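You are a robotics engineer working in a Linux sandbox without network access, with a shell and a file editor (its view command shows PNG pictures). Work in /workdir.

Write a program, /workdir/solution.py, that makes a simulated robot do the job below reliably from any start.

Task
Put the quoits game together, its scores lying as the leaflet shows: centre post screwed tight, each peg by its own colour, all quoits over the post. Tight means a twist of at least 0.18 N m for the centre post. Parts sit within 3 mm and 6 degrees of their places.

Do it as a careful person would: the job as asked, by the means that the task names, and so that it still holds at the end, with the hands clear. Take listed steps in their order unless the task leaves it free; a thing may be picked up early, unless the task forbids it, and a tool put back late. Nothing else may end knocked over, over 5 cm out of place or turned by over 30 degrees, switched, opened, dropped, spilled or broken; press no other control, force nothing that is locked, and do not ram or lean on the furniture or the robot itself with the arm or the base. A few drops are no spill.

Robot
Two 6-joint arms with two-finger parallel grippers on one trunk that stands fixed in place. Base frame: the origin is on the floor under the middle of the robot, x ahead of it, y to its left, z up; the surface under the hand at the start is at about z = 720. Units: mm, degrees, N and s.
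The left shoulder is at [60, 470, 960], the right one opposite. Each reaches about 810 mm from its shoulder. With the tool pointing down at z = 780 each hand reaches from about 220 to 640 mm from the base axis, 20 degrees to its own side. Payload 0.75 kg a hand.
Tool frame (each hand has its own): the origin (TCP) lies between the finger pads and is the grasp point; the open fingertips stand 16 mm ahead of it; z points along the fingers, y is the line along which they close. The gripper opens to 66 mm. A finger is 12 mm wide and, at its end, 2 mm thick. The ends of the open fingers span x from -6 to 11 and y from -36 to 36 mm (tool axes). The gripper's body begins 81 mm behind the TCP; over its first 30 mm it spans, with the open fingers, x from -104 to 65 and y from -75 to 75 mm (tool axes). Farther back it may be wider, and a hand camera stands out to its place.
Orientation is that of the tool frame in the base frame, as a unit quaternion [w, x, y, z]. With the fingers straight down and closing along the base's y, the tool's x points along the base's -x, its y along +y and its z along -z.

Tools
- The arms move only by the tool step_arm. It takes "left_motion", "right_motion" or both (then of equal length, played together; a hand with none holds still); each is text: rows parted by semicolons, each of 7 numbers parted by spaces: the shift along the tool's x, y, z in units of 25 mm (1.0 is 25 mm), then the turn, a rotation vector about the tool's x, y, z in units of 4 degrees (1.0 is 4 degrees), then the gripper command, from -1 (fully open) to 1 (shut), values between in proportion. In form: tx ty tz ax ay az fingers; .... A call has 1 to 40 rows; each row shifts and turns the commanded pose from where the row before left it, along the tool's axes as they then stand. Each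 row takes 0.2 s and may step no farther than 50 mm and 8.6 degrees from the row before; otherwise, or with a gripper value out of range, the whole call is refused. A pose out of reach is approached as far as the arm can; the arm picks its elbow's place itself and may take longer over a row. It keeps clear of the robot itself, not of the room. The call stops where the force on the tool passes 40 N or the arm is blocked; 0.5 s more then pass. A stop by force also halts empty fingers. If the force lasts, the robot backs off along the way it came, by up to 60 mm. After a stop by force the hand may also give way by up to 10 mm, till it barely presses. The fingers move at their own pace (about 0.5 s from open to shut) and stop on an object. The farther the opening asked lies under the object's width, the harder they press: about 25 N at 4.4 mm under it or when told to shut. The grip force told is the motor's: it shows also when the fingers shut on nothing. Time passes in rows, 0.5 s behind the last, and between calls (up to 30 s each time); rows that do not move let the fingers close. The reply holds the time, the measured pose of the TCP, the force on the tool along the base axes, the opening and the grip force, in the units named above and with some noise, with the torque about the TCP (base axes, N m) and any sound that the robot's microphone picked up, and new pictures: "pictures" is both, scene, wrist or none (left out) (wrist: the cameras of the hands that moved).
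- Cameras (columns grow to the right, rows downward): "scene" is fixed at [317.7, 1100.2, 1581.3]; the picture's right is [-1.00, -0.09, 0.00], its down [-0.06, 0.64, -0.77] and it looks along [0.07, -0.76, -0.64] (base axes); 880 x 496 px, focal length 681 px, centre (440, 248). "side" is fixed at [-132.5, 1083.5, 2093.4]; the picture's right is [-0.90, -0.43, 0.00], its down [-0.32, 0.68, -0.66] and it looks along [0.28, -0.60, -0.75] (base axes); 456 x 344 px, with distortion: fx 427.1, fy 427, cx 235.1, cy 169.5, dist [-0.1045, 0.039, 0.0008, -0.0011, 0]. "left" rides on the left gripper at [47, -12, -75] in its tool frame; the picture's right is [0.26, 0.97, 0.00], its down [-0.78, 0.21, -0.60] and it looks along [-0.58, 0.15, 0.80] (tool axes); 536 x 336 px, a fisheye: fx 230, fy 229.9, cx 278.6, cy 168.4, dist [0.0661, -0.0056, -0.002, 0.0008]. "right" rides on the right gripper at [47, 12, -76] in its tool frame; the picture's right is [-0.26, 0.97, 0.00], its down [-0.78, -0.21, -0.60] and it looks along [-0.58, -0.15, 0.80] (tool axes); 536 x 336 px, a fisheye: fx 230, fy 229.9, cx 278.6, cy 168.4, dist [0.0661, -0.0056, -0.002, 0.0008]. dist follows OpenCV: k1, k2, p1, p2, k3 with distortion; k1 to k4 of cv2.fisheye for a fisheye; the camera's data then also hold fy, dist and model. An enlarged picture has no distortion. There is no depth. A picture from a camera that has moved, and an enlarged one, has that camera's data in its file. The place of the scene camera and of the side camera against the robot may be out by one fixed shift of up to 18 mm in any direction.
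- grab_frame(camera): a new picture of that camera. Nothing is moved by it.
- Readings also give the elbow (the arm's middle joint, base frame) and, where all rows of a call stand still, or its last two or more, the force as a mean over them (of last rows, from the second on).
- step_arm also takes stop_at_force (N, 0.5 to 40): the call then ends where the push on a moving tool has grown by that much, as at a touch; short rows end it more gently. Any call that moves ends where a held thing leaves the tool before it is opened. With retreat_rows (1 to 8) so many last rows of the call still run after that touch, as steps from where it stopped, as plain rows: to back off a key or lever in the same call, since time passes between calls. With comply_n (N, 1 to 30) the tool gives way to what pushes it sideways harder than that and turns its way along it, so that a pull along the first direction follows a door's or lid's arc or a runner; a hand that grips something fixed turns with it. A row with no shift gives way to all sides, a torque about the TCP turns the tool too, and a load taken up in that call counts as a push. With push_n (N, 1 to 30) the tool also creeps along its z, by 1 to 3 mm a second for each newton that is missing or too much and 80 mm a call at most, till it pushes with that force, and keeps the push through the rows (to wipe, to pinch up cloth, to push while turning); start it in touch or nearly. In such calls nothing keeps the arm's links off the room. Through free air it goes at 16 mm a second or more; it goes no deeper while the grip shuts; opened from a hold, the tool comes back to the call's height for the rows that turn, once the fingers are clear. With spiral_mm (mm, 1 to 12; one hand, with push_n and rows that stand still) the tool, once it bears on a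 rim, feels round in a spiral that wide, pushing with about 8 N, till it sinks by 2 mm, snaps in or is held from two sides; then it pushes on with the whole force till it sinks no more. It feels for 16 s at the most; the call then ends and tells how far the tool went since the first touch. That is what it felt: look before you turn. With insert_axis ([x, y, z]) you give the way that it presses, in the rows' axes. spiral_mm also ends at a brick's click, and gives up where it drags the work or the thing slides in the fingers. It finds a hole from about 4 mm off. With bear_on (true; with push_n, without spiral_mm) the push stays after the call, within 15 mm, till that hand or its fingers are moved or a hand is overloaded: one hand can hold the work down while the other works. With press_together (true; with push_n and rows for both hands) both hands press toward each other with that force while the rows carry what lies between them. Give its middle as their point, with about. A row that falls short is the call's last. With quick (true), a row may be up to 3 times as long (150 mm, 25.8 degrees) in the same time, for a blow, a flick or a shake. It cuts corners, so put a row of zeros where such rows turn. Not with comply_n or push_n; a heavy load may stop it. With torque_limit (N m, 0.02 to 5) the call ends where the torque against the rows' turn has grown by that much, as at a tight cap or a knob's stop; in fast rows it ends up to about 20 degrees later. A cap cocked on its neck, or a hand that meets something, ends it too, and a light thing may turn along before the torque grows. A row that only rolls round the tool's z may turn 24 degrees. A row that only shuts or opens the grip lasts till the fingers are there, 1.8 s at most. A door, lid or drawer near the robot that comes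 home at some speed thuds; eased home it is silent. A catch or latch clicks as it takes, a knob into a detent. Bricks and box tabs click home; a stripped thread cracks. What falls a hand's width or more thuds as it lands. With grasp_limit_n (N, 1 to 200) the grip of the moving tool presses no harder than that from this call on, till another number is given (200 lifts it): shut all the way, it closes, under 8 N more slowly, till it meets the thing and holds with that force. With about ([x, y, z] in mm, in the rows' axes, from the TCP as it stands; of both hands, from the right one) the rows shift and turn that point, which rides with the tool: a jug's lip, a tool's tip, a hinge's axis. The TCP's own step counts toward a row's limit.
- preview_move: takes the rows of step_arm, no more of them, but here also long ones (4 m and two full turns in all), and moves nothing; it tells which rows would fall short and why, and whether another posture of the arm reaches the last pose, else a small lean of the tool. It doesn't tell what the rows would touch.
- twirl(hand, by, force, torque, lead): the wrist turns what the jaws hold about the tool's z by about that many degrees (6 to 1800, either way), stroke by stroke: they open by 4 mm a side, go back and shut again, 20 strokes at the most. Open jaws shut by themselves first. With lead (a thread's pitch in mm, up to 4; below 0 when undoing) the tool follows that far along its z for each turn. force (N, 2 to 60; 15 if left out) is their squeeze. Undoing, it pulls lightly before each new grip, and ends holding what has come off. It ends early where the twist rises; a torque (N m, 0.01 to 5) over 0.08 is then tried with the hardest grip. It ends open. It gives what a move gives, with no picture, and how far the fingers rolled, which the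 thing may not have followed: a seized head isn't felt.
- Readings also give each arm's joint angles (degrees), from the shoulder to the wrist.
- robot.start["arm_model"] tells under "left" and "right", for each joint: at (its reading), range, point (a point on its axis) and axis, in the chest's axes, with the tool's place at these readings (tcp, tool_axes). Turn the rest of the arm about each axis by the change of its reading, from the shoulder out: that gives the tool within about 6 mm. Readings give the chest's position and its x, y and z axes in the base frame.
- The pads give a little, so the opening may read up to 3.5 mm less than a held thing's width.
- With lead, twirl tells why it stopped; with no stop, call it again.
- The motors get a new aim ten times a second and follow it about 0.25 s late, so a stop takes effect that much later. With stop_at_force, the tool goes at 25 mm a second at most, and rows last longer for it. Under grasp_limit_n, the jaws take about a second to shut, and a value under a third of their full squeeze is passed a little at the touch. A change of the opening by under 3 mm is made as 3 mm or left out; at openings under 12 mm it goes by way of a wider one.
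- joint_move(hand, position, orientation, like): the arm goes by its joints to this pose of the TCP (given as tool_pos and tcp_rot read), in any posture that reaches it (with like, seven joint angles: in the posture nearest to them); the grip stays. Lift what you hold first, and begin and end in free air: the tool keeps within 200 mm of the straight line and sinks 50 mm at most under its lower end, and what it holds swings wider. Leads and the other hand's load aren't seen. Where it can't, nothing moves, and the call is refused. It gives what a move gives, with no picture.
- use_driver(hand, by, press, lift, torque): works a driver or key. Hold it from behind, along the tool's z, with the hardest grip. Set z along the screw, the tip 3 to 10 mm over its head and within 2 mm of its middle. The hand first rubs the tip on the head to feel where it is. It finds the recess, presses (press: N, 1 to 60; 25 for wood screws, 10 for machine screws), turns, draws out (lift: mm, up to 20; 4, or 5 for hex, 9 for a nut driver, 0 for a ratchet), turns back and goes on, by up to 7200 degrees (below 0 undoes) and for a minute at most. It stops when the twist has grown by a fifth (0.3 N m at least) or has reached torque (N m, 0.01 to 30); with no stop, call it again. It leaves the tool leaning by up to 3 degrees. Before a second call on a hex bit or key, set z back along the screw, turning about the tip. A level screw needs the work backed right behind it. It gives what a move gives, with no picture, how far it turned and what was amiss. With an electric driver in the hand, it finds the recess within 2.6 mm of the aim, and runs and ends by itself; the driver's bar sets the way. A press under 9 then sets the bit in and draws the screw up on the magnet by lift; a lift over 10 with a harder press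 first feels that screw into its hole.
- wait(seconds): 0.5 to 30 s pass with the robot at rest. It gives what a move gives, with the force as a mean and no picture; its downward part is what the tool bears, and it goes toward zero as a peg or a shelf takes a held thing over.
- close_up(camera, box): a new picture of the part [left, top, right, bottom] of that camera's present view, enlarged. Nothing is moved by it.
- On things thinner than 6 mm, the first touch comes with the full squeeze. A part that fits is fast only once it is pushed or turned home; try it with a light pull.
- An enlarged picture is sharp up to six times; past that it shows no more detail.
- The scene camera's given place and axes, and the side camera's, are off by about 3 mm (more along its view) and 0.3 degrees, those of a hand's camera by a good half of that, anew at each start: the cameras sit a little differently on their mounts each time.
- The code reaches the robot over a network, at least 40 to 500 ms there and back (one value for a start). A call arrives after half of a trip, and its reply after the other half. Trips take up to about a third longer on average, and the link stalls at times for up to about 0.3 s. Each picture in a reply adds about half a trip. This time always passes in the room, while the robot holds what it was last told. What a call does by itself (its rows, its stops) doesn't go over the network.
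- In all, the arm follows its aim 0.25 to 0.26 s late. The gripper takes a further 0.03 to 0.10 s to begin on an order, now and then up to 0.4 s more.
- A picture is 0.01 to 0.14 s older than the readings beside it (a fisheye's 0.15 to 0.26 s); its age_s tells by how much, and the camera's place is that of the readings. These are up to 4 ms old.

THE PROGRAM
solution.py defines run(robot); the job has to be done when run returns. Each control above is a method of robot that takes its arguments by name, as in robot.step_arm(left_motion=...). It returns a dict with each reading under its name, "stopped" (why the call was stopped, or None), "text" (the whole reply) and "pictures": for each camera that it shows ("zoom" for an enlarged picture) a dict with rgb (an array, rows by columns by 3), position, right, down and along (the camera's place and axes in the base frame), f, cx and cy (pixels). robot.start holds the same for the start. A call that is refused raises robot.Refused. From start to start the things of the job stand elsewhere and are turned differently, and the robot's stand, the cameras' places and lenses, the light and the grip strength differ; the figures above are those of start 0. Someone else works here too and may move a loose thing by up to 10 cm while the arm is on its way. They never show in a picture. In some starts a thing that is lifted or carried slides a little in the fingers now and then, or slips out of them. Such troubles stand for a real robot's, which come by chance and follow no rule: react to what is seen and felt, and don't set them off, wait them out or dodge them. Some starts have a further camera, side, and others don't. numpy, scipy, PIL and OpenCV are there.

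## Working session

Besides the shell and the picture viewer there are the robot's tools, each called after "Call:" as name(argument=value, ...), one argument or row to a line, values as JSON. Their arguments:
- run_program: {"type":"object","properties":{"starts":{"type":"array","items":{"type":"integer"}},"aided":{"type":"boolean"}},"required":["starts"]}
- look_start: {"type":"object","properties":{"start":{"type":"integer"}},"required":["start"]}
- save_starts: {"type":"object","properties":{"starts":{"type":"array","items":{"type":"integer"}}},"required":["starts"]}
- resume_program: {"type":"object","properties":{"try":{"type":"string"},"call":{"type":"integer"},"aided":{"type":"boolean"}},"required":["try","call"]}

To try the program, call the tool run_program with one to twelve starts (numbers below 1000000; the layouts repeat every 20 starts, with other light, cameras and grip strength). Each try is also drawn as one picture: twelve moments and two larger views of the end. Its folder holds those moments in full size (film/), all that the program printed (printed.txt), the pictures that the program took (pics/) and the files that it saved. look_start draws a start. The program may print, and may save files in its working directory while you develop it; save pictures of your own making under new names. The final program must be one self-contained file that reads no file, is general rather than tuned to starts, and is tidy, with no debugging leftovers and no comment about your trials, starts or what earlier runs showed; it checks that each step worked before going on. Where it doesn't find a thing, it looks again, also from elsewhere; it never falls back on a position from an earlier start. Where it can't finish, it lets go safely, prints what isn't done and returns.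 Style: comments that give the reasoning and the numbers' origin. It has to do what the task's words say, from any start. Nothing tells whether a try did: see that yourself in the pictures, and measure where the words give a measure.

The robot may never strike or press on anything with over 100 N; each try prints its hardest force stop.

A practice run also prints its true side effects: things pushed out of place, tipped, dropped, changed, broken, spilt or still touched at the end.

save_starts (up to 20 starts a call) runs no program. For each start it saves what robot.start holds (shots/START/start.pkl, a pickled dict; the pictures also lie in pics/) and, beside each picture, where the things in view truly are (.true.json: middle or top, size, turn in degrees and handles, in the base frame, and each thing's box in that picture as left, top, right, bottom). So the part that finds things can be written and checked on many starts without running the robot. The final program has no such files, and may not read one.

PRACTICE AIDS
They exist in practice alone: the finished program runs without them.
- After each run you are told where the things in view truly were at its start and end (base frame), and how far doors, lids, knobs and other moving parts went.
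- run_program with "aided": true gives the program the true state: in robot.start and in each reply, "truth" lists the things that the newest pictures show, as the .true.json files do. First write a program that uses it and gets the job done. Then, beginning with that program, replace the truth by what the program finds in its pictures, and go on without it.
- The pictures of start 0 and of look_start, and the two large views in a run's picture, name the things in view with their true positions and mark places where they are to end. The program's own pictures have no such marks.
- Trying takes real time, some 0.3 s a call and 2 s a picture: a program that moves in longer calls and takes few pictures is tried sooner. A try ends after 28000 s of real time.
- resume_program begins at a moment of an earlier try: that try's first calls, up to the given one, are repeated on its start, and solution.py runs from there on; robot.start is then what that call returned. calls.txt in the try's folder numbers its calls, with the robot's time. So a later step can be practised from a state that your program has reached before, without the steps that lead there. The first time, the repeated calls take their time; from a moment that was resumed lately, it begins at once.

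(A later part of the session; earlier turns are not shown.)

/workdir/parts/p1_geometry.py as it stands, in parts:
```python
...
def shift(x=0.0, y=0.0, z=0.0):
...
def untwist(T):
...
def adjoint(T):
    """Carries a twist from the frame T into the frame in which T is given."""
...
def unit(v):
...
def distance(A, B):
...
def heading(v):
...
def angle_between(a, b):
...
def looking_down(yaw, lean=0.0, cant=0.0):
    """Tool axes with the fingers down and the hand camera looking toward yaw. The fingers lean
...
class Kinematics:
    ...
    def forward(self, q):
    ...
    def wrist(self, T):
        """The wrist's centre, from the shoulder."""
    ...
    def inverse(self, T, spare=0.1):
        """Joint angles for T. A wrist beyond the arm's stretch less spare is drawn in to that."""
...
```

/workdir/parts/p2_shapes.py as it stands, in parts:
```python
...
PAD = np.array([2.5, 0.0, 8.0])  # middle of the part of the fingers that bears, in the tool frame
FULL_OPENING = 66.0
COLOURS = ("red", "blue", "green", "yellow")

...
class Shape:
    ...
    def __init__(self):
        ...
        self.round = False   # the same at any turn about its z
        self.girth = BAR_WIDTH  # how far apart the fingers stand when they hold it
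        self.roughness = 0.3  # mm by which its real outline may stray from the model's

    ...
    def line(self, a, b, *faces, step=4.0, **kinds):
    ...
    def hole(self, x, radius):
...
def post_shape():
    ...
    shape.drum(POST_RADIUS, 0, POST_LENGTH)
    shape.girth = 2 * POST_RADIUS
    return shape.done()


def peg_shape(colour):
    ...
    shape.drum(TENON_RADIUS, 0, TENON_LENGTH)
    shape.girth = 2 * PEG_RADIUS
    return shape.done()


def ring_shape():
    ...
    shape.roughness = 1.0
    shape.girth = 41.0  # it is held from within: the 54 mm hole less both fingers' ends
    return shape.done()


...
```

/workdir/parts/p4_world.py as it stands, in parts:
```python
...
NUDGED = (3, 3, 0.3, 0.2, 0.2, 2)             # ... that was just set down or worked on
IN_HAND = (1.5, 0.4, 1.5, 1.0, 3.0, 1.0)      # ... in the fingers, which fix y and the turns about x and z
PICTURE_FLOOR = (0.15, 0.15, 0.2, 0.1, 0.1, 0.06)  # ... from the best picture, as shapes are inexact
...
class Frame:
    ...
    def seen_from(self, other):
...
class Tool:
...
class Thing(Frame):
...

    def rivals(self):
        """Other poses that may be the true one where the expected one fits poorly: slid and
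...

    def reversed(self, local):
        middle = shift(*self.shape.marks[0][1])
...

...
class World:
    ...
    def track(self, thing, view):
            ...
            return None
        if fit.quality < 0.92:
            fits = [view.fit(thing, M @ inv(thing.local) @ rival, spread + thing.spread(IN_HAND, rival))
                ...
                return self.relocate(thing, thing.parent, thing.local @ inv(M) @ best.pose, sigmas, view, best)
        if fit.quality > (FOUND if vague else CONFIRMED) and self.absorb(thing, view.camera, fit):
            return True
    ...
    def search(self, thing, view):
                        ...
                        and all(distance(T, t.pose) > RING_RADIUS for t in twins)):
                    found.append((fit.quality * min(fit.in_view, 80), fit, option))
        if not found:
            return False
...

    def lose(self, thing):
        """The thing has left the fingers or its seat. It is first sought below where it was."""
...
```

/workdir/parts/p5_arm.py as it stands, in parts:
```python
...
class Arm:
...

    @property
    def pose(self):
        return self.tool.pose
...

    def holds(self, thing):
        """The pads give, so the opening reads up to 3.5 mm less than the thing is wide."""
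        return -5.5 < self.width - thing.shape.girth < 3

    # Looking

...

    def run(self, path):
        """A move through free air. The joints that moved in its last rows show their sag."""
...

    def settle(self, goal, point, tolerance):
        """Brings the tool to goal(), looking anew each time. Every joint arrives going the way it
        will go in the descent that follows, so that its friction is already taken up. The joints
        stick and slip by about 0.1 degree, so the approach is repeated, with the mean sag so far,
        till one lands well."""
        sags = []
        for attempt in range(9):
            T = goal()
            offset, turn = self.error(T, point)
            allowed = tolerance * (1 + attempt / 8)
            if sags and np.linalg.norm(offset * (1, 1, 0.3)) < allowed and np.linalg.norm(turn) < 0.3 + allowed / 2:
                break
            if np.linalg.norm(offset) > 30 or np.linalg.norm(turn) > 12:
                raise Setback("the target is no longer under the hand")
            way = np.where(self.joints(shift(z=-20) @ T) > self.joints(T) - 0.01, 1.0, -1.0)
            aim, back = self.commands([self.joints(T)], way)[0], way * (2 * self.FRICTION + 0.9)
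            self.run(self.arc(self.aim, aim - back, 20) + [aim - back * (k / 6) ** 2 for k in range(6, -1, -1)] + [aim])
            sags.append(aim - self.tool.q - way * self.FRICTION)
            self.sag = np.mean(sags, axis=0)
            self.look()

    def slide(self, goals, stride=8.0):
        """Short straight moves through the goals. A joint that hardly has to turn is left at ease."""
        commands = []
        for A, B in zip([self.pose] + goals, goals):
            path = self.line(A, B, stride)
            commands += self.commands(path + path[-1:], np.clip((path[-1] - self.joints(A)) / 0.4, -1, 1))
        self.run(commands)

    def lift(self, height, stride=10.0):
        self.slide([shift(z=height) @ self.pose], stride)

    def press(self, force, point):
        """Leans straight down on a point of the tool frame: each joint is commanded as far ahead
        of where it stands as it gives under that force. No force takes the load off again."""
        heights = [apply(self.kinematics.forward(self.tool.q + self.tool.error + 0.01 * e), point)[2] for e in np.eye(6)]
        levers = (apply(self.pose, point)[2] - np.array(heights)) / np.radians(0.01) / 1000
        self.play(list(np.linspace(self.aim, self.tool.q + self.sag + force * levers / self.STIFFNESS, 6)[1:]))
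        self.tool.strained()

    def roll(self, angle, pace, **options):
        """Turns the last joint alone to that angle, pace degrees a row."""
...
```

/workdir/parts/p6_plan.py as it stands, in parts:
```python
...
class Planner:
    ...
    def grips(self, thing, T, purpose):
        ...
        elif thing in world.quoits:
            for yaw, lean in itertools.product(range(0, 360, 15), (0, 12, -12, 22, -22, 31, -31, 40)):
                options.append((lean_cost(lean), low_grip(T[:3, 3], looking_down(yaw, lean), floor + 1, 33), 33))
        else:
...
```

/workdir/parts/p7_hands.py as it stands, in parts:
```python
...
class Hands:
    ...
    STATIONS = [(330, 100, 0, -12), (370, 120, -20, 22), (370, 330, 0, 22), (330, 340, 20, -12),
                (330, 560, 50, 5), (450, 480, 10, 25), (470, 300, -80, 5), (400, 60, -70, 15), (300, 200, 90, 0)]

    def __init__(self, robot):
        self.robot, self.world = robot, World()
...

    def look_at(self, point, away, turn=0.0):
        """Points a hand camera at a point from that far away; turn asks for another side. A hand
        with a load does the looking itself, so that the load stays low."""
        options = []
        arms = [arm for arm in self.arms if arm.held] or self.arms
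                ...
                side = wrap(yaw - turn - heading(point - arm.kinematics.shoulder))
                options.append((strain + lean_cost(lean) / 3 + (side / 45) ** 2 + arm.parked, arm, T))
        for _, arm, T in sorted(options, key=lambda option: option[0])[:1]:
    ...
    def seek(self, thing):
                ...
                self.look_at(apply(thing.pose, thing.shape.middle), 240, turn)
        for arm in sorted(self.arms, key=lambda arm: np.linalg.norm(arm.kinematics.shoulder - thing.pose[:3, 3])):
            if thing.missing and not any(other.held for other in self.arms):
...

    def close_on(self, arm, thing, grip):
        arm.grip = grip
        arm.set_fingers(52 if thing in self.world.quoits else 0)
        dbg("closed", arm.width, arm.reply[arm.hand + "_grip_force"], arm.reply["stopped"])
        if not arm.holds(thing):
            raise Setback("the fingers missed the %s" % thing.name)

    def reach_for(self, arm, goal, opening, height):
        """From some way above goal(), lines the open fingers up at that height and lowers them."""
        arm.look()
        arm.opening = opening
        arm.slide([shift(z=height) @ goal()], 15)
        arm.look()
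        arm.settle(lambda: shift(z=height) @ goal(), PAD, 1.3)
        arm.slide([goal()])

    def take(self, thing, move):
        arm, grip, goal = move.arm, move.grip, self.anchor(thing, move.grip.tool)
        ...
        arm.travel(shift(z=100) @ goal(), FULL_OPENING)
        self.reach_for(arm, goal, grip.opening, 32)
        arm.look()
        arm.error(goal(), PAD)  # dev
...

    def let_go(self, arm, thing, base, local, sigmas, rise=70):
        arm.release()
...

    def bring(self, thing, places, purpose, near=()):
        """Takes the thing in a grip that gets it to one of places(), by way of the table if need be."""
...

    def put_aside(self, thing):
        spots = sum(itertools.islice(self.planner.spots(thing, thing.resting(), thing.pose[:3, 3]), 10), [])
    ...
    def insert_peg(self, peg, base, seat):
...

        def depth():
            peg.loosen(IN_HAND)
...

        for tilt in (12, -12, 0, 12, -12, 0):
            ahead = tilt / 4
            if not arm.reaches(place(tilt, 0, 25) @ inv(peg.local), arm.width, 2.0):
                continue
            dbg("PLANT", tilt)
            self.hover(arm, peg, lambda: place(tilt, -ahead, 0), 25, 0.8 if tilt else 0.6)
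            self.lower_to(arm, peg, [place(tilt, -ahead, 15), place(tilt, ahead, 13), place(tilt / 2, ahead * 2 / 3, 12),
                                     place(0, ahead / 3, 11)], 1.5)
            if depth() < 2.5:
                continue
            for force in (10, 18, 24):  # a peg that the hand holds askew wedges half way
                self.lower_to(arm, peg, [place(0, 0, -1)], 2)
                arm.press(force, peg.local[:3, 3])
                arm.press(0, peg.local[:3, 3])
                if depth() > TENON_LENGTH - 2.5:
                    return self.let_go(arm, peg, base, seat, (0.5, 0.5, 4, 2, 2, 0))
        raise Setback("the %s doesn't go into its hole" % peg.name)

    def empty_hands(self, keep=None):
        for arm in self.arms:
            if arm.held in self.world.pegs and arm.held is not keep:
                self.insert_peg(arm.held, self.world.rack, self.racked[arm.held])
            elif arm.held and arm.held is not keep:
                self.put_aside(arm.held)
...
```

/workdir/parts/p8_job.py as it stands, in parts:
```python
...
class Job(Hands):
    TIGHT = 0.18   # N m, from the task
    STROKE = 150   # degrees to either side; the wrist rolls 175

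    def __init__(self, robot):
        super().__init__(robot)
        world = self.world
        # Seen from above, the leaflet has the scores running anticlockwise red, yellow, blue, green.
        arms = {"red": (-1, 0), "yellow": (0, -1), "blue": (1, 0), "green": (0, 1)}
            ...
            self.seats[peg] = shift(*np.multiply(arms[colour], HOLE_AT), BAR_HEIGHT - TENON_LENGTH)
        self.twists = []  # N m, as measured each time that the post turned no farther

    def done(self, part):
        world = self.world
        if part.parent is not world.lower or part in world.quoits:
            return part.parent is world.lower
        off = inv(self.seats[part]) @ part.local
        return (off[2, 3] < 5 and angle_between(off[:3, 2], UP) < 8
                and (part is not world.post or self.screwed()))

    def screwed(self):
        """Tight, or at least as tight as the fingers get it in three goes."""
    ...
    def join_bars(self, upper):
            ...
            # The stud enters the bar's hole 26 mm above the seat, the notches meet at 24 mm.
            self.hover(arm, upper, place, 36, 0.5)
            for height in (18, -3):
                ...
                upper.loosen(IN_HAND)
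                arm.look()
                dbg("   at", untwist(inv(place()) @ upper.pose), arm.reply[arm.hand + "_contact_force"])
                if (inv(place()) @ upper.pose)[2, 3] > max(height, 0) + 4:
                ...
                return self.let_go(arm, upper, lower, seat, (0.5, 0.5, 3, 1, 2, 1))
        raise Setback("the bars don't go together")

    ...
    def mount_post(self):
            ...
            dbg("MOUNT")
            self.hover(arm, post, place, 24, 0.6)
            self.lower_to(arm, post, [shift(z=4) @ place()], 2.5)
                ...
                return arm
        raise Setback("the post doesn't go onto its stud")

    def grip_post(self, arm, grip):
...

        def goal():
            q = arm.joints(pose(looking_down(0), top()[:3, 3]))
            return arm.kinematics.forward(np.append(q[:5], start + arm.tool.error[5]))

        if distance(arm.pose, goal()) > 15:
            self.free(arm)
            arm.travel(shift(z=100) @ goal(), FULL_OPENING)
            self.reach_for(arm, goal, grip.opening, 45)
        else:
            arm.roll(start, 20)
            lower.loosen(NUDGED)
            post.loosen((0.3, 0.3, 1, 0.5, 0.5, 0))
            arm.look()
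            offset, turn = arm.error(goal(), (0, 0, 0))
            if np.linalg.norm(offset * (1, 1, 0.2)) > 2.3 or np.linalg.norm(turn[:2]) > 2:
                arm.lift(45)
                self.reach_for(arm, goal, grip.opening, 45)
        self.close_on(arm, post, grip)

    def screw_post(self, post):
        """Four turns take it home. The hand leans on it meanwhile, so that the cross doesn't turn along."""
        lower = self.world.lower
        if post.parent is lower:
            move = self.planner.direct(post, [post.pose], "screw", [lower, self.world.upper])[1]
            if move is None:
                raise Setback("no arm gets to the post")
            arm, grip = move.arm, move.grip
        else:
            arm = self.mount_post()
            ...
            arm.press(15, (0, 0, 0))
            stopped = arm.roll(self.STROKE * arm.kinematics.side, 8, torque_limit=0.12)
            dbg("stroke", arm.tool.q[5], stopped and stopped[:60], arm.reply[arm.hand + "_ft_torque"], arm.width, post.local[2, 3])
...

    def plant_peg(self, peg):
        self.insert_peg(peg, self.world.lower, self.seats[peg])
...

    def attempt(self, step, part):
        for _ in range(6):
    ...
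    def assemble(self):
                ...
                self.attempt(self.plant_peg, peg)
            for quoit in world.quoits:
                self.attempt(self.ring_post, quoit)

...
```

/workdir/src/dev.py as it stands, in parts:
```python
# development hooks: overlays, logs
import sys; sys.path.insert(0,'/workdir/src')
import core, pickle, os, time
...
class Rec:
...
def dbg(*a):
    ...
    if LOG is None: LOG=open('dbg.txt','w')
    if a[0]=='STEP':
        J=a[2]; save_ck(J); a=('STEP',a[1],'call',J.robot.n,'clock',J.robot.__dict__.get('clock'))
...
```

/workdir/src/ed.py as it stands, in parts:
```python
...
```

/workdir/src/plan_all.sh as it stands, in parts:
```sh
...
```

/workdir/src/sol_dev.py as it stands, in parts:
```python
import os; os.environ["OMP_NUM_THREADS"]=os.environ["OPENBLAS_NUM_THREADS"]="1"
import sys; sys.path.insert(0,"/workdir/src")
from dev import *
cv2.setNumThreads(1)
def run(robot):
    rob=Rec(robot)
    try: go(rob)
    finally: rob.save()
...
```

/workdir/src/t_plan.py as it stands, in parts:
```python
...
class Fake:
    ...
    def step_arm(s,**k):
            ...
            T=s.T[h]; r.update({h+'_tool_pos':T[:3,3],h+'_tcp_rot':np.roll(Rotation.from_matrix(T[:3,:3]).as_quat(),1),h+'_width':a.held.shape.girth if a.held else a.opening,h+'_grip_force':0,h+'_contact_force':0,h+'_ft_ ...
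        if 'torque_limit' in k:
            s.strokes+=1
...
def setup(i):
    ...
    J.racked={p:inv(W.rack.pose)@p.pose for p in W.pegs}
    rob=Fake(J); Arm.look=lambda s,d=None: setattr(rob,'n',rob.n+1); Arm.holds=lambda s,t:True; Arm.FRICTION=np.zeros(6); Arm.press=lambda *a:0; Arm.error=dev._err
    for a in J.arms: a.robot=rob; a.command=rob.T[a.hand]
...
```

```bash
cd /workdir; cat > /tmp/e1.py <<'EOF'
import sys; sys.path.insert(0,'/workdir/src')
from ed import F
with F('p2_shapes') as f:
    f.rep('''        self.girth = BAR_WIDTH  # how far apart the fingers stand when they hold it
''','''        self.span = BAR_WIDTH + PAD_GIVE  # the openings that are read while the fingers hold it
''')
    f.rep('''FULL_OPENING = 66.0
''','''PAD_GIVE = np.array([-5.5, 3.0])  # the opening reads up to 3.5 mm under a held thing's width
FULL_OPENING = 66.0
''')
    f.rep('shape.girth = 2 * POST_RADIUS','shape.span = 2 * POST_RADIUS + PAD_GIVE')
    f.rep('shape.girth = 2 * PEG_RADIUS','shape.span = 2 * PEG_RADIUS + PAD_GIVE')
    f.rep('''    shape.girth = 41.0  # it is held from within: the 54 mm hole less both fingers' ends
''','''    shape.span = 33, 52  # it is held from within: the 54 mm hole less the ends of both fingers
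''')
with F('p5_arm') as f:
    f.cut('''        """The pads give, so the opening''','''    # Looking''','''        return thing.shape.span[0] < self.width < thing.shape.span[1]

''')
    f.cut('''    def run(self, path):''','''    @property
    def aim''','''    def run(self, path, touching=False):
        """A move that must go through. In free air, the joints that moved in its last rows show
        their sag, and the others bound it."""
        stopped = self.play(path)
        if stopped:
            raise Setback("the %s arm stopped: %s" % (self.hand, stopped))
        if self.held and not self.holds(self.held):
            raise Setback("the %s slipped out" % self.held.name)
        if not touching:
            went, lag = path[-1] - path[max(0, len(path) - 6)], self.aim - self.tool.q
            self.sag = np.where(abs(went) > 2 * self.FRICTION + 0.3, lag - np.sign(went) * self.FRICTION,
                                np.clip(self.sag, lag - self.FRICTION, lag + self.FRICTION))

''')
    f.cut('''    def settle(self, goal, point, tolerance):''','''    def roll(''','''    def settle(self, goal, point, tolerance):
        """Brings a point of the tool frame to within the tolerance of where goal() has it.

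        The tool arrives by a slow descent, and every joint going the way it will go in the descent
        that follows, so that its friction is already taken up. The joints stick and slip by about
        0.1 degree, so the approach is repeated, with the mean sag so far, till one lands well."""
        def miss():
            offset, turn = self.error(goal(), point)
            return max(np.linalg.norm(offset * (1, 1, 0.3)), 2 * (np.linalg.norm(turn) - 0.3))

        sags = []
        for attempt in range(10):
            T = goal()
            if not self.reaches(T, self.opening, 1.0):
                raise Setback("the target has got out of reach")
            above = shift(z=10) @ T
            ease = np.clip((self.joints(shift(z=-15) @ T) - self.joints(above)) / 0.4, -1, 1)
            way = np.where(ease > -0.02, 1.0, -1.0)
            first, back = self.commands([self.joints(above)], way)[0], way * (2 * self.FRICTION + 0.9)
            descent = self.commands(self.line(above, T, 2.6), ease)
            self.run(self.arc(self.aim, first - back, 16) + [first - back * (k / 5) ** 2 for k in range(5, -1, -1)]
                     + descent + descent[-1:])
            sags.append(self.aim - self.tool.q - ease * self.FRICTION)
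            self.sag, allowed = np.mean(sags, axis=0), tolerance * (1 + attempt / 8)
            if attempt in (0, 9) or miss() < allowed:  # else the readings alone show it to be off
                self.look()
                if miss() < allowed:
                    break

    def slide(self, goals, stride=8.0, touching=False):
        """Short straight moves through the goals. A joint that hardly has to turn is left at ease."""
        commands = []
        for A, B in zip([self.pose] + goals, goals):
            path = self.line(A, B, stride)
            commands += self.commands(path + path[-1:], np.clip((path[-1] - self.joints(A)) / 0.4, -1, 1))
        self.run(commands, touching)

    def lift(self, height, stride=10.0):
        self.slide([shift(z=height) @ self.pose], stride)

    def press(self, force, point, goal=None):
        """Leans straight down on a point of the tool frame: each joint is commanded as far beyond
        where it stands, or where the goal has it, as it gives under that force. Merely commanding
        a lower pose would bend the arm so that the tool shoves outward by 0.7 mm for each newton.
        No force takes the load off again."""
        q = self.tool.q + self.tool.error
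        heights = np.array([apply(self.kinematics.forward(q + 0.01 * e), point)[2] for e in np.eye(6)])
        levers = (apply(self.pose, point)[2] - heights) / np.radians(0.01) / 1000
        aim = self.commands([q if goal is None else self.joints(goal)])[0] + force * levers / self.STIFFNESS
        self.run(list(np.linspace(self.aim, np.append(aim[:5], self.aim[5]), 5)[1:]), touching=True)
        self.tool.strained()

''')
with F('p4_world') as f:
    f.cut('''    def rivals(self):''','''    def reversed(''','''    def slipped(self):
        """Poses in the tool frame that it may have come to by sliding and swinging in the fingers."""
        pivot, slides = shift(*PAD), ((0, 0), (0, 6), (0, -6), (0, 12), (6, 0), (-6, 0))
        return [pivot @ pose(ry(swing), (x, 0, z)) @ inv(pivot) @ self.local
                for swing in range(-24, 25, 6) for x, z in slides]

''')
    f.cut('''        if fit.quality < 0.92:''','''        if fit.quality > (FOUND if vague''','''        if fit.quality < 0.92 and isinstance(thing.parent, Tool):
            fits = [view.fit(thing, M @ inv(thing.local) @ rival, spread + thing.spread(IN_HAND, rival))
                    for rival in thing.slipped()]
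            best = max([fit] + [other for other in fits if other.in_view > 0.6 * fit.in_view], key=lambda f: f.quality)
            if best.quality > max(FOUND, fit.quality + 0.06):
                local = thing.local @ inv(M) @ best.pose
                return self.relocate(thing, thing.parent, local, 2 * np.array(IN_HAND), view, best)
''')
    f.rep('''                    found.append((fit.quality * min(fit.in_view, 80), fit, option))
''','''                    as_before = lying and thing.known and T[:3, 2] @ thing.pose[:3, 2] > 0.9
                    found.append(((fit.quality + 0.2 * as_before) * min(fit.in_view, 80), fit, option))
''')
    f.rep('''    def lose(self, thing):''','''    def tell_ends(self, pin, view):
        """Turns a lying pin end for end if it fits better so. Only a close view from above tells:
        seen aslant, the flat end looks as round as the dome."""
        M, J = pin.seen_from(view.camera)
        other = pin.reversed(pin.local)
        flip = inv(pin.local) @ other
        spread, A = J @ self.kalman.P @ J.T + pin.spread(NUDGED, pin.local), adjoint(inv(flip))
        same, turned_round = view.fit(pin, M, spread), view.fit(pin, M @ flip, A @ spread @ A.T)
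        dbg("ENDS", same.in_view, same.quality, turned_round.in_view, turned_round.quality)
        if turned_round.quality > max(same.quality, FOUND):
            self.relocate(pin, self.table, other, pin.whereabouts, view, turned_round)

    def lose(self, thing):''')
EOF
python3 /tmp/e1.py; grep -n girth parts/*.py src/*.py
cat > /tmp/t3.py <<'EOF'
import sys; sys.path.insert(0,'/workdir/src')
from dev import *
core.dbg=print
J=load_ck('/workdir/runs/026_start3/ck_502.pkl',None); W=J.world; q=W.quoits[2]; a=J.arms[1]; k=a.kinematics
print(q.pose[:3,3],a.tool.error,k.low,k.high)
out=unit((q.pose[:3,3]-k.shoulder)*(1,1,0))
for lean in (22,31,38,45,50):
  for off in (0,12,20):
    T=low_grip(q.pose[:3,3]-off*out,looking_down(heading(out),lean),W.table.pose[2,3]+1,16)
    pts=apply(T,a.cloud(16))
    print(lean,off,np.linalg.norm(k.wrist(T)).round(),k.inverse(T)-a.tool.error,a.reaches(T,16),a.reaches(T,16,3),round(W.clearance(pts,[q])),round(pts[a.cloud(16)[:,2]<-40][:,2].min()-720))
EOF
cd /tmp; python3 t3.py
```

```text
src/t_plan.py:17:            T=s.T[h]; r.update({h+'_tool_pos':T[:3,3],h+'_tcp_rot':np.roll(Rotation.from_matrix(T[:3,:3]).as_quat(),1),h+'_width':a.held.shape.girth if a.held else a.opening,h+'_grip_force':0,h+'_contact_force':0,h+'_ft_torque':[0,0,.3*(a.opening==0)]})
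[ 769.68 -434.77  728.  ] [-1.62 -0.31  0.5   5.31  1.25 -0.26] [-175. -104.    2. -175. -105. -175.] [175.  70. 178. 175. 126. 175.]
22 0 636.0 [ 4.45 81.24 12.82 -5.31 62.5   0.26] False False 60 52
22 12 624.0 [ 4.45 81.3  12.82 -5.31 62.44  0.26] False False 60 52
22 20 616.0 [ 4.45 81.34 12.82 -5.31 62.39  0.26] False False 60 52
31 0 608.0 [ 4.45 82.71 12.82 -5.31 52.02  0.26] False False 60 40
31 12 596.0 [ 4.45 73.49 31.64 -5.31 42.43  0.26] False False 60 40
31 20 588.0 [ 4.45 70.03 38.76 -5.31 38.77  0.26] False False 60 40
38 0 588.0 [ 4.45 71.52 38.54 -5.31 30.5   0.26] False False 60 28
38 12 576.0 [ 4.45 67.59 46.75 -5.31 26.22  0.26] True True 60 28
38 20 568.0 [ 4.45 65.41 51.33 -5.31 23.81  0.26] True True 60 28
45 0 571.0 [ 4.45 67.87 49.71 -5.31 15.97  0.26] False True 60 17
45 12 559.0 [ 4.45 64.95 55.97 -5.31 12.64  0.26] False False 60 17
45 20 551.0 [ 4.45 63.22 59.72 -5.31 10.62  0.26] False False 60 17
50 0 561.0 [ 4.45 66.72 55.13 -5.31  6.7   0.26] False False 60 8
50 12 549.0 [ 4.45 64.17 60.72 -5.31  3.66  0.26] False False 60 8
50 20 541.0 [ 4.45 62.63 64.14 -5.31  1.78  0.26] False False 60 8
```

```bash
cd /workdir; cat > /tmp/e2.py <<'EOF'
import sys; sys.path.insert(0,'/workdir/src')
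from ed import F
with F('p6_plan') as f:
    f.rep('''(0, 12, -12, 22, -22, 31, -31, 40)):
                options.append((lean_cost(lean), low_grip(T[:3, 3], looking_down(yaw, lean), floor + 1, 33), 33))''',
'''(0, 12, -12, 22, -22, 30)):
                options.append((lean_cost(lean), low_grip(T[:3, 3], looking_down(yaw, lean), floor - 1, 33), 33))''')
with F('p7_hands') as f:
    f.cut('''    def look_at(self''','''        options = []''','''    def look_at(self, point, away, turn=0.0, slant=0.0):
        """Points a hand camera at a point from that far away, if it can at that slant; turn asks for
        another side. A hand with a load does the looking itself, so that the load stays low."""
''')
    f.rep("strain + lean_cost(lean) / 3 +","strain + lean_cost(lean - slant) +")
    f.cut('''    def close_on(self''','''    def take(self''','''    def close_on(self, arm, thing, grip):
        arm.grip = grip
        arm.set_fingers(self.SPREAD if thing in self.world.quoits else 0)
        dbg("closed", arm.width, arm.reply[arm.hand + "_grip_force"], arm.reply["stopped"])
        if not arm.holds(thing):
            raise Setback("the fingers missed the %s" % thing.name)

    def reach_for(self, arm, goal, opening, height):
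        """Looks at goal() from above, lines the fingers up at that height over it and lowers them."""
        self.free(arm)
        arm.travel(shift(z=100) @ goal(), FULL_OPENING)
        arm.look()
        arm.opening = opening
        arm.settle(lambda: shift(z=height) @ goal(), PAD, 1.3)
        arm.slide([goal()], 6, touching=True)

''')
    f.rep('''        self.free(arm)
        arm.travel(shift(z=100) @ goal(), FULL_OPENING)
        self.reach_for(arm, goal, grip.opening, 32)
''','''        self.reach_for(arm, goal, grip.opening, 32)
''')
    f.rep('''(300, 200, 90, 0)]
''','''(300, 200, 90, 0)]
    SPREAD = 56.0  # opened to this, the fingers press a quoit from within with their full force
''')
    f.cut('''        def goal():
            return shift(z=height) @ place()''','''    def let_go(''','''        def goal():
            return shift(z=height) @ place() @ inv(thing.local)

        held = thing.local
        arm.travel(shift(z=55) @ goal())
        thing.loosen(IN_HAND)
        arm.look()
        slid = untwist(thing.local @ inv(held))
        if max(np.linalg.norm(slid[:3]), np.linalg.norm(slid[3:])) < 8:  # else the plan may not hold
            arm.settle(goal, thing.local[:3, 3], tolerance)
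            if not thing.misses:
                return
        raise Setback("the %s has shifted in the fingers" % thing.name)

    @staticmethod
    def lower_to(arm, thing, places, stride):
        arm.slide([place @ inv(thing.local) for place in places], stride, touching=True)

    @staticmethod
    def height_over(arm, thing, place):
        """Looks how far the held thing still is above place()."""
        thing.loosen(IN_HAND)
        arm.tool.strained()
        arm.look()
        dbg("   at", untwist(inv(place()) @ thing.pose), arm.reply[arm.hand + "_contact_force"], arm.width)
        return (inv(place()) @ thing.pose)[2, 3]

''')
    f.cut('''    def bring(self''','''    def put_aside(''','''    def draw_in(self, quoit):
        """Slides a quoit nearer that lies too far out for a sure hold: the leaning fingertips
        need only get just inside it."""
        arm = min(self.arms, key=lambda arm: arm.away(quoit))
        out, floor = unit((quoit.pose[:3, 3] - arm.kinematics.shoulder) * (1, 1, 0)), self.world.table.pose[2, 3]
        hooks = [low_grip(quoit.pose[:3, 3] - short * out, looking_down(heading(out), lean), floor, 16)
                 for short, lean in itertools.product((6, 12, 18), (22, 30, 36, 42))]
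        hook = next((T for T in hooks if arm.reaches(T, 16, 5.0)), None)
        if hook is None:
            raise Setback("the %s is out of reach" % quoit.name)
        dbg("DRAW IN", arm.joints(hook))
        way = max((rz(angle) @ out * -80 for angle in (0, 30, -30)), key=lambda way: self.world.clearance(
            np.vstack([apply(quoit.pose, quoit.shape.cloud) + s * way for s in (0.5, 1)]), [quoit]))
        self.reach_for(arm, self.anchor(quoit, inv(quoit.pose) @ hook), 16, 28)
        arm.set_fingers(self.SPREAD)
        arm.slide([shift(*way + 2 * UP) @ arm.pose], 6, touching=True)
        arm.set_fingers(16)
        quoit.put(self.world.table, shift(*way) @ quoit.local, (10, 10, *NUDGED[2:]))
        arm.lift(70)
        arm.look()

    def bring(self, thing, places, purpose, near=()):
        """Takes the thing in a grip that gets it to one of places(), by way of the table if need be."""
        self.empty_hands(keep=thing)
        for _ in range(4):
            held = isinstance(thing.parent, Tool)
            if not held and not self.seek(thing):
                raise Setback("the %s is nowhere to be seen" % thing.name)
            if not held and purpose == "stand":
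                view = self.look_at(apply(thing.pose, thing.shape.middle), 110, 90)
                if view and thing.seen is view:
                    self.world.tell_ends(thing, view)
            options = places()
            move = self.planner.relayed(thing, options, purpose, near) if options else None
            if move is None and thing in self.world.quoits and not held:
                self.draw_in(thing)
                continue
            if move is None:
                raise Setback("no arm can move the %s" % thing.name)
            if not held:
                self.take(thing, move)
            if any(move.place is place for place in options):
                return move
            self.set_down(thing, move)
        raise Setback("the %s doesn't get within reach" % thing.name)

''')
    f.cut('''        def depth():''','''        raise Setback("the %s doesn't go into its hole"''','''        for tilt in (12, -12, 0, 12, -12, 0):
            ahead = tilt / 4
            if not arm.reaches(place(tilt, 0, 25) @ inv(peg.local), arm.width, 3.0):
                continue
            dbg("PLANT", tilt)
            self.hover(arm, peg, lambda: place(tilt, -ahead, 0), 25, 0.8 if tilt else 0.6)
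            held = peg.local  # it may swing as it goes in; the hand must not follow that
            self.lower_to(arm, peg, [place(tilt, -ahead, 15), place(tilt, ahead, 13), place(tilt / 2, ahead * 2 / 3, 12),
                                     place(0, ahead / 3, 11)], 1.5)
            for forces, limit in (((4, 7), TENON_LENGTH - 3), ((10, 13, 16), TENON_LENGTH - 4), ((16, 20, 24), 0)):
                for force in forces:
                    height = (inv(hole()) @ arm.pose @ held)[2, 3]
                    arm.press(force, PAD, place(0, 0, max(height - 3, -1)) @ inv(held))
                    dbg("     press", force, untwist(inv(hole()) @ arm.pose @ held), arm.reply[arm.hand + "_contact_force"])
                arm.press(0, PAD)
                base.loosen(NUDGED)
                height = self.height_over(arm, peg, hole)
                if height < 2.5 and force > 10:
                    return self.let_go(arm, peg, base, seat, SEATED)
                if height > limit:
                    break
            arm.lift(25, 4)
''')
with F('p5_arm') as f:
    f.rep('''    def holds(self, thing):''','''    def away(self, thing):
        return np.linalg.norm(thing.pose[:3, 3] - self.kinematics.shoulder)

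    def holds(self, thing):''')
with F('p7_hands') as f:
    f.rep("key=lambda arm: np.linalg.norm(arm.kinematics.shoulder - thing.pose[:3, 3])):","key=lambda arm: arm.away(thing)):")
with F('p4_world') as f:
    f.rep('''IN_HAND = (''','''SEATED = (0.5, 0.5, 4, 2, 2, 1)               # ... that is in its seat, but perhaps not home
IN_HAND = (''')
with F('p8_job') as f:
    f.rep('''the wrist rolls 175
''','''the wrist rolls 175
    RUN_IN = 1400  # degrees that the post turns freely: a little short of the thread's four turns
''')
    f.rep('''        self.twists = []  # N m, as measured each time that the post turned no farther
''','''        self.turned = 0.0  # degrees by which the post has been screwed down
        self.drags = []    # N m read while it ran freely, which is the wrist's own friction
        self.twists = []   # N m beyond that, each time that it turned no farther
''')
    f.cut('''            self.hover(arm, upper, place, 36, 0.5)''','''        raise Setback("the bars don't''','''            self.hover(arm, upper, place, 33, 0.5)
            for height in (18, -3):
                self.lower_to(arm, upper, [shift(z=height) @ place()], 2.6)
                lower.loosen(NUDGED)
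                if self.height_over(arm, upper, place) > max(height, 0) + 4:
                    break
            else:
                return self.let_go(arm, upper, lower, seat, SEATED)
            arm.lift(25, 4)
''')
    f.cut('''            self.hover(arm, post, place, 24, 0.6)''','''        raise Setback("the post doesn't go onto''','''            self.hover(arm, post, place, 22, 0.6)
            self.lower_to(arm, post, [shift(z=4) @ place()], 2.6)
            lower.loosen(NUDGED)
            if self.height_over(arm, post, place) < 10:
                post.put(lower, inv(lower.pose) @ post.pose, SEATED)
                return arm
            arm.lift(20, 4)
''')
    f.cut('''        if distance(arm.pose, goal()) > 15:''','''    def screw_post(''','''        if distance(arm.pose, goal()) > 15:
            self.reach_for(arm, goal, grip.opening, 45)
        else:
            arm.roll(start, 20)
            lower.loosen(NUDGED)
            post.loosen((0.3, 0.3, 1, 0.5, 0.5, 0))
            arm.look()
            offset, turn = arm.error(goal(), (0, 0, 0))
            if np.linalg.norm(offset * (1, 1, 0.2)) > 2.3 or np.linalg.norm(turn[:2]) > 2:
                arm.lift(45)
                self.reach_for(arm, goal, grip.opening, 45)
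        self.close_on(arm, post, grip)

''')
    f.cut('''            stopped = arm.roll(self.STROKE * arm''','''    def plant_peg(''','''            self.stroke(arm)
            arm.press(0, (0, 0, 0))
            arm.release()
            if self.screwed():
                lower.loosen(NUDGED)
                post.loosen(SEATED)
                arm.lift(70)
                return arm.look()
        raise Setback("the post doesn't get tight")

    def stroke(self, arm):
        """One clockwise stroke of the wrist. A brisk one would overrun the stop and swing back, which
        slackens the post again; so the last part goes step by step, on till the fingers slip."""
        side = arm.kinematics.side

        def roll(angle, pace, **options):
            before = arm.tool.q[5]
            stopped = arm.roll(side * min(side * arm.aim[5] + angle, self.STROKE), pace, **options)
            if stopped and "torque" not in stopped:
                raise Setback("the %s arm stopped: %s" % (arm.hand, stopped))
            self.turned = self.RUN_IN if stopped else self.turned + side * (arm.tool.q[5] - before)
            dbg("stroke" if pace > 2 else "  wind", self.turned, stopped and stopped[:60], arm.reply[arm.hand + "_ft_torque"][2], arm.reply[arm.hand + "_contact_force"], arm.width)
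            dbg("PEEK", self, arm, "post", "bar")
            return arm.reply[arm.hand + "_ft_torque"][2]

        if self.turned < self.RUN_IN - 10:
            self.drags.append(roll(self.RUN_IN - self.turned, 8, torque_limit=0.12))
            arm.press(15, (0, 0, 0))
        firm = []
        while side * arm.aim[5] < self.STROKE - 1 and len(firm) < 6:
            beyond = roll(4, 2) - np.median(self.drags)
            firm += [beyond] * bool(beyond > self.TIGHT / 2)  # three times the reading's noise
        if len(firm) == 6:
            self.twists.append(max(firm))
            dbg("TWIST", self.twists[-1])

''')
    f.cut('''        arm.look()
        dbg("   at", untwist(inv(place()) @ quoit.pose), arm.width)''','''    def attempt(''','''        if self.height_over(arm, quoit, place) > 25:
            arm.lift(50)
            raise Setback("the %s caught on the post" % quoit.name)
        self.let_go(arm, quoit, lower, shift(z=level), (3, 3, 2, 3, 3, 0), 110)

''')
    f.rep('''            for quoit in world.quoits:
''','''            for quoit in sorted(world.quoits, key=lambda quoit: min(arm.away(quoit) for arm in self.arms)):
''')
s=open('/workdir/src/dev.py').read()
s=s.replace("""    if a[0]=='STEP':""","""    if a[0]=='PEEK':
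        if a[1].robot.truth: a[1].robot.grab_frame(camera=a[2].hand); dbg('        T',*['%s y%s'%(u['name'][:12],u['yaw']) for u in a[1].robot.truth if any(k in u['name'] for k in a[3:])])
        return
    if a[0]=='STEP':""")
open('/workdir/src/dev.py','w').write(s)
EOF
python3 /tmp/e2.py; cat src/t_sv.py; python3 - <<'EOF'
import sys; sys.path.insert(0,'/workdir/src')
from dev import *
L=rawlog('/workdir/runs/026_start6/log.pkl')
for u in L[0][2]['truth']: print(u)
print(L[-3][2]['text'])
EOF
```

```text
# replays the survey pictures of the saved logs; prints look lines and errors against the truth
import sys,os,json; sys.path.insert(0,'/workdir/src')
import dev
from dev import *
os.makedirs('/tmp/rp',exist_ok=True); os.chdir('/tmp/rp')
def truth_of(L):
    return [u for u in L[0][2]['truth']]
def true_dist(t,c,T):
    key=t.name.split()[0]
    c2=[u for u in T if key in u['name'] and ('peg' in u['name'])==('peg' in t.name)]
    return min([np.linalg.norm(c-u['centre']) for u in c2] or [-1])
def replay(i,shots=False,hook=None):
    dev.SHOTS=shots; rob=Rec(Replay('/workdir/sv/%s.pkl'%i)); L=rob.r.log; J=Job(rob); T=truth_of(L); views=[]
    if hook: hook(J,T)
    for a in J.arms: a.find_fingers(rob.start['pictures'][a.hand]); a.look(rob.start['pictures'][a.hand])
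    for n,(name,k,r) in enumerate(L):
        if name=='grab_frame' and n<19:
            rob.n=n; a=J.arms[k['camera']=='right']; v=a.look(r['pictures'][a.hand]); views.append((v.picture,a.camera.pose))
    return J,T,views
if __name__=='__main__':
    verbose='-v' in sys.argv; ids=[a for a in sys.argv[1:] if a!='-v'] or range(20)
    for i in ids:
        lines=[]; core.dbg=dev.dbg=lambda *a: lines.append(' '.join(map(str,a)))
        t0=time.time(); J,T,views=replay(i,verbose); W=J.world; s=' '.join(lines)
        print(i,'%.0fs'%(time.time()-t0),'table %.1f'%W.table.pose[2,3],'gates',s.count('GATE'),'miss',s.count('!'),'found',s.count('FOUND'),[round(true_dist(t,apply(t.pose,t.shape.middle),T)) if t.known else None for t in W.kit],[t.name for t in W.kit if t.misses],J.arms[0].tool.error,J.arms[1].tool.error,flush=True)
        if verbose: print('\n'.join(lines))
{'name': 'lower cross bar', 'centre': [383.0, 53.0, 739.0], 'size': [280.0, 44.0, 38.0], 'yaw': 39.0, 'tilt': 0, 'foot_top_z': [720.0, 758.0]}
{'name': 'upper cross bar', 'centre': [419.0, -133.0, 732.0], 'size': [280.0, 44.0, 24.0], 'yaw': 23.0, 'tilt': 0, 'foot_top_z': [720.0, 744.0]}
{'name': 'red quoit peg', 'centre': [458.0, 265.0, 772.0], 'size': [20.0, 20.0, 86.0], 'yaw': -86.0, 'tilt': 0, 'foot_top_z': [729.0, 815.0]}
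{'name': 'blue quoit peg', 'centre': [452.0, 368.0, 772.0], 'size': [20.0, 20.0, 86.0], 'yaw': -86.0, 'tilt': 0, 'foot_top_z': [729.0, 815.0]}
{'name': 'green quoit peg', 'centre': [462.0, 213.0, 772.0], 'size': [20.0, 20.0, 86.0], 'yaw': -86.0, 'tilt': 0, 'foot_top_z': [729.0, 815.0]}
{'name': 'yellow quoit peg', 'centre': [455.0, 316.0, 772.0], 'size': [20.0, 20.0, 86.0], 'yaw': -86.0, 'tilt': 0, 'foot_top_z': [729.0, 815.0]}
{'name': 'rope quoit', 'centre': [298.0, -322.0, 727.0], 'size': [82.0, 82.0, 14.0], 'yaw': -102.0, 'tilt': 0, 'foot_top_z': [720.0, 734.0]}
{'name': 'rope quoit', 'centre': [435.0, -350.0, 727.0], 'size': [82.0, 82.0, 14.0], 'yaw': -40.0, 'tilt': 0, 'foot_top_z': [720.0, 734.0]}
{'name': 'rope quoit', 'centre': [716.0, -301.0, 727.0], 'size': [82.0, 82.0, 14.0], 'yaw': 42.0, 'tilt': 0, 'foot_top_z': [720.0, 734.0]}
{'name': 'centre post', 'centre': [357.0, 279.0, 733.0], 'size': [26.0, 26.0, 103.0], 'yaw': 11.0, 'tilt': 90, 'foot_top_z': [720.0, 746.0]}
clock: 707.1
left_tool_pos: [285.4, 541.9, 995.4]
left_tcp_rot: [-0.01, 0.001, 1.0, 0.02]
left_contact_force: [3.2, 0.8, -0.1]
left_ft_torque: [0.06, -0.03, 0.09]
left_width: 38.5
left_grip_force: 0.0
left_joint angles: [-15.5, -21.5, 0.0, 124.2, -2.6, 77.9, -15.2]
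left_elbow: [7.0, 454.9, 1261.0]
right_tool_pos: [376.8, 61.9, 889.1]
right_tcp_rot: [-0.177, 0.758, -0.605, -0.166]
right_contact_force: [0.0, -0.4, -3.6]
right_ft_torque: [0.11, 0.0, 0.01]
right_width: 33.1
right_grip_force: 0.0
right_joint angles: [53.5, 44.5, 0.0, 58.5, 21.6, 57.1, -58.0]
right_elbow: [210.2, -267.0, 1132.0]
right joints allow a turn about the tool's z of: [230.0, -110.0]
chest position: [-0.0, -0.0, 960.1]
chest axes: [[1.0, 0.0, 0.0], [0.0, 1.0, 0.0], [0.0, 0.0, 1.0]]
```

```bash
cd /workdir; cat > /tmp/e3.py <<'EOF'
import sys; sys.path.insert(0,'/workdir/src')
from ed import F
with F('p8_job') as f:
    f.cut('''    def done(self, part):''','''    def screwed(''','''    def done(self, part):
        """A seat leaves its part only two ways to be out of place: too high, or askew."""
        world = self.world
        if part.parent is not world.lower or part in world.quoits:
            return part.parent is world.lower
        return part not in self.faulty and (part is not world.post or self.screwed())

''')
    f.rep('''        self.turned = 0.0 ''','''        self.faulty = []   # parts that the last inspection showed to sit badly
        self.turned = 0.0 ''')
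    f.cut('''    def attempt(self''',None,'''    def inspect(self):
        """Looks at the cross aslant from several sides, as heights hardly show from above. A seat
        leaves its part only two ways to be out of place: too high, or askew."""
        world, lower = self.world, self.world.lower
        self.recover()
        self.empty_hands()
        parts, views = [part for part in self.seats if part.parent is lower], []
        lower.loosen(NUDGED)
        for part in parts:
            part.put(lower, self.seats[part], SEATED)
        for turn in (-50, 50, 130, -130):
            if len(views) < 2 or any(part.seen not in views for part in parts):
                views.append(self.look_at(apply(lower.pose, 40 * UP), 190, turn, 30))
        self.faulty = []
        for part in parts:
            off = inv(self.seats[part]) @ part.local
            dbg("INSPECT", part.name, untwist(off), part.seen in views, part.misses)
            if part in world.pegs and part.seen not in views and part.misses:
                world.lose(part)
            elif off[2, 3] > self.GAP or angle_between(off[:3, 2], UP) > self.TILT:
                self.faulty.append(part)
        dbg("TRUTH", self, "peg", "post")

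    def attempt(self, step, part):
        for _ in range(6):
            if self.done(part):
                break
            try:
                dbg("STEP", part.name, self)
                self.recover()
                step(part)
                self.faulty = [other for other in self.faulty if other is not part]
                dbg("seated", part.name, untwist(inv(self.seats.get(part, np.eye(4))) @ part.local), part.misses)
            except Setback as why:
                dbg("SETBACK", why)
                print("%s: %s" % (part.name, why))
        return self.done(part)

    def plant_pegs(self):
        """Plants the pegs that aren't home, till an inspection finds them all so."""
        for _ in range(3):
            planted = [self.attempt(self.plant_peg, peg) for peg in self.world.pegs]
            with contextlib.suppress(Setback):
                self.inspect()
            if planted == [self.done(peg) for peg in self.world.pegs]:
                return

    def assemble(self):
        world = self.world
        if self.attempt(self.join_bars, world.upper) and self.attempt(self.screw_post, world.post):
            self.plant_pegs()
            for quoit in sorted(world.quoits, key=lambda quoit: min(arm.away(quoit) for arm in self.arms)):
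                self.attempt(self.ring_post, quoit)
            self.plant_pegs()  # the hands have worked close by them since

    def finish(self):
        """Puts down what is still held, takes the hands clear and tells what isn't done."""
        with contextlib.suppress(Setback):
            self.recover()
            self.empty_hands()
        for arm in self.arms:
            with contextlib.suppress(Setback):
                self.park(arm)
        undone = [part.name for part in self.world.kit[1:] if not self.done(part)]
        print("Not in place: %s." % ", ".join(undone) if undone else "The game is put together.")
        if self.twists:
            print("The post took a twist of about %.2f N m." % max(self.twists))


def run(robot):
    job = Job(robot)
    try:
        job.survey()
        job.assemble()
    except Setback as why:
        print("Giving up: %s." % why)
    job.finish()
''')
    f.rep('''        """A seat leaves its part only two ways to be out of place: too high, or askew."""
        world = self.world
        if part''','''        world = self.world
        if part''')
    f.rep('''    TIGHT = 0.18   # N m, from the task
''','''    TIGHT = 0.18   # N m, from the task
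    GAP, TILT = 2.5, 5.0  # mm and degrees: the task's 3 and 6, less what a picture may be off
''')
s=open('/workdir/src/dev.py').read()
s=s.replace("""    if a[0]=='STEP':""","""    if a[0]=='TRUTH': return tr(a[1].robot,*a[2:])
    if a[0]=='STEP':""")
open('/workdir/src/dev.py','w').write(s)
s=open('/workdir/src/t_plan.py').read()
s=s.replace("a.held.shape.girth","np.mean(a.held.shape.span)").replace("[0,0,.3*(a.opening==0)]","[0,0,.3*(s.J.turned>1440)]")
i=s.index("        if 'torque_limit' in k:"); j=s.index("        return r\n",i); s=s[:i]+s[j:]
s=s.replace("Arm.press=lambda *a:0;","Arm.press=lambda s,f,p,g=None: g is not None and s.slide([g]);")
open('/workdir/src/t_plan.py','w').write(s)
open('/workdir/src/sol_dev.py','w').write('''import os; os.environ["OMP_NUM_THREADS"]=os.environ["OPENBLAS_NUM_THREADS"]="1"
import sys; sys.path.insert(0,"/workdir/src")
from dev import *
cv2.setNumThreads(1)
def run(robot):
    rob=Rec(robot); core.run(rob); dbg('END',rob.n,rob.clock)
''')
EOF
python3 /tmp/e3.py; cp src/sol_dev.py solution.py; bash src/plan_all.sh
```

```text
0 45s 355 calls 2439 rows site(1 409,200 -179) low/l1 >409,200 site(0 409,200 -179) upp/l7 cen/l1 >359,450 cen/l0 red/l0 blu/l0 gre/l0 yel/l0 q/r0 >330,-60 q/l1 q/r0 >360,-30 q/l1 q/r0 >360,-60 q/l1 ok
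1 41s 357 calls 2479 rows site(1 409,160 -75) low/l2 >409,160 site(0 409,160 -75) upp/l7 cen/l1 >330,209 cen/l0 red/l0 blu/l0 gre/l0 yel/l0 q/r0 >359,-59 q/l1 q/r0 >359,-29 q/l1 q/r2 >359,-29 q/l1 ok
2 14s 300 calls 2065 rows site(1 349,80 -44) low/l1 >349,80 site(0 349,80 -44) upp/l5 cen/l1 >329,240 cen/l0 red/l0 blu/l0 gre/l0 yel/l0 q/r2 q/r2 q/r2 ok
3 15s 338 calls 2276 rows site(1 349,79 -44) cen/l0 >375,295 low/l5 >349,79 site(0 349,79 -44) upp/r3 cen/l0 >415,344 cen/l0 >329,299 cen/l0 red/l0 blu/l0 gre/l0 yel/l0 q/r2 q/r2 q/r2 ok
4 16s 331 calls 2262 rows site(1 349,120 -44) low/l1 >349,120 site(0 349,120 -44) upp/r5 cen/l1 >255,325 cen/l1 >330,239 cen/l0 red/l0 blu/l0 gre/l0 yel/l0 q/r2 q/r2 q/r2 ok
5 46s 396 calls 2700 rows site(1 409,159 0) q/r0 >360,-149 low/l1 >409,159 site(0 409,159 0) upp/r9 >269,-60 upp/l3 cen/l1 >329,389 cen/l0 red/l0 blu/l0 gre/l0 yel/l0 q/r0 >330,-59 q/l1 q/r0 >330,-59 q/l1 q/r0 >360,-59 q/l1 ok
6 11s 282 calls 1965 rows site(0 383,50 38) upp/r5 cen/l0 >389,330 cen/l0 red/l0 blu/l0 gre/l0 yel/l2 q/r2 q/r1 q/r4 ok
7 32s 369 calls 2532 rows site(1 349,79 -135) upp/r0 >389,-120 low/l1 >349,79 site(0 349,79 -135) upp/r0 >329,-90 upp/l3 cen/l5 >300,411 cen/l0 >329,329 cen/l0 red/l0 blu/l0 gre/l0 yel/l0 q/r2 q/r2 q/r2 ok
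8 15s 298 calls 2008 rows site(1 349,99 -30) low/l1 >349,99 site(0 349,99 -30) upp/l7 cen/l0 >359,269 cen/l0 red/l0 blu/l0 gre/l0 yel/l0 q/r2 q/r2 q/r2 ok
9 59s 394 calls 2658 rows site(1 410,239 44) cen/l0 >494,64 low/l2 >410,239 site(0 410,239 44) upp/r11 >419,-89 upp/l5 cen/l1 >450,59 cen/l0 red/l0 blu/l0 gre/l0 yel/l0 q/r0 >359,-29 q/l1 q/r0 >359,0 q/l0 q/r0 >389,-29 q/l1 ok
10 16s 339 calls 2283 rows site(1 349,99 134) cen/l0 >394,344 low/l1 >349,99 site(0 349,99 134) upp/r5 cen/l0 >364,285 cen/l0 >389,359 cen/l0 red/l0 blu/l0 gre/l0 yel/l0 q/r2 q/r2 q/r2 ok
11 14s 336 calls 2257 rows site(1 369,100 45) upp/l0 >449,420 low/l2 >369,100 site(0 369,100 45) upp/l2 cen/l0 >364,195 cen/l0 >329,240 cen/l0 red/l0 blu/l0 gre/l0 yel/l0 q/r2 q/r2 q/r2 ok
12 14s 301 calls 2056 rows site(1 349,79 -44) low/l1 >349,79 site(0 349,79 -44) upp/r3 cen/l1 >389,329 cen/l0 red/l0 blu/l0 gre/l0 yel/l0 q/r2 q/r2 q/r2 ok
13 13s 300 calls 2034 rows site(1 350,99 -44) low/l1 >350,99 site(0 350,99 -44) upp/r3 cen/l0 >330,329 cen/l0 red/l0 blu/l0 gre/l0 yel/l0 q/r2 q/r2 q/r2 ok
14 15s 301 calls 2132 rows site(1 329,79 135) low/l1 >329,79 site(0 329,79 135) upp/r3 cen/l0 >329,389 cen/l0 red/l0 blu/l0 gre/l0 yel/l0 q/r2 q/r1 q/r1 ok
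15 18s 339 calls 2327 rows site(1 389,60 89) cen/l0 >329,231 low/r4 >389,60 site(0 389,60 89) upp/r3 cen/l0 >285,244 cen/l0 >299,210 cen/l0 red/l0 blu/l0 gre/l0 yel/l0 q/r2 q/r2 q/r2 ok
16 17s 337 calls 2277 rows site(1 349,80 44) upp/l0 >539,180 low/l1 >349,80 site(0 349,80 44) upp/l3 cen/l0 >360,248 cen/l0 >329,300 cen/l0 red/l0 blu/l0 gre/l0 yel/l0 q/r2 q/r2 q/r2 ok
17 14s 301 calls 2125 rows site(0 358,94 -123) upp/l4 cen/l1 >329,338 cen/l0 >389,360 cen/l0 red/l0 blu/l0 gre/l0 yel/l0 q/r2 q/r2 q/r2 ok
18 13s 301 calls 2075 rows site(1 369,100 -44) low/l1 >369,100 site(0 369,100 -44) upp/r7 cen/l1 >330,239 cen/l0 red/l0 blu/l0 gre/l0 yel/l0 q/r2 q/r2 q/r2 ok
19 18s 318 calls 2154 rows site(1 349,59 134) low/l1 >349,59 site(0 349,59 134) upp/l8 cen/l0 >334,165 cen/l0 >329,239 cen/l0 red/l0 blu/l0 gre/l0 yel/l0 q/r1 q/r1 q/r2 ok
```

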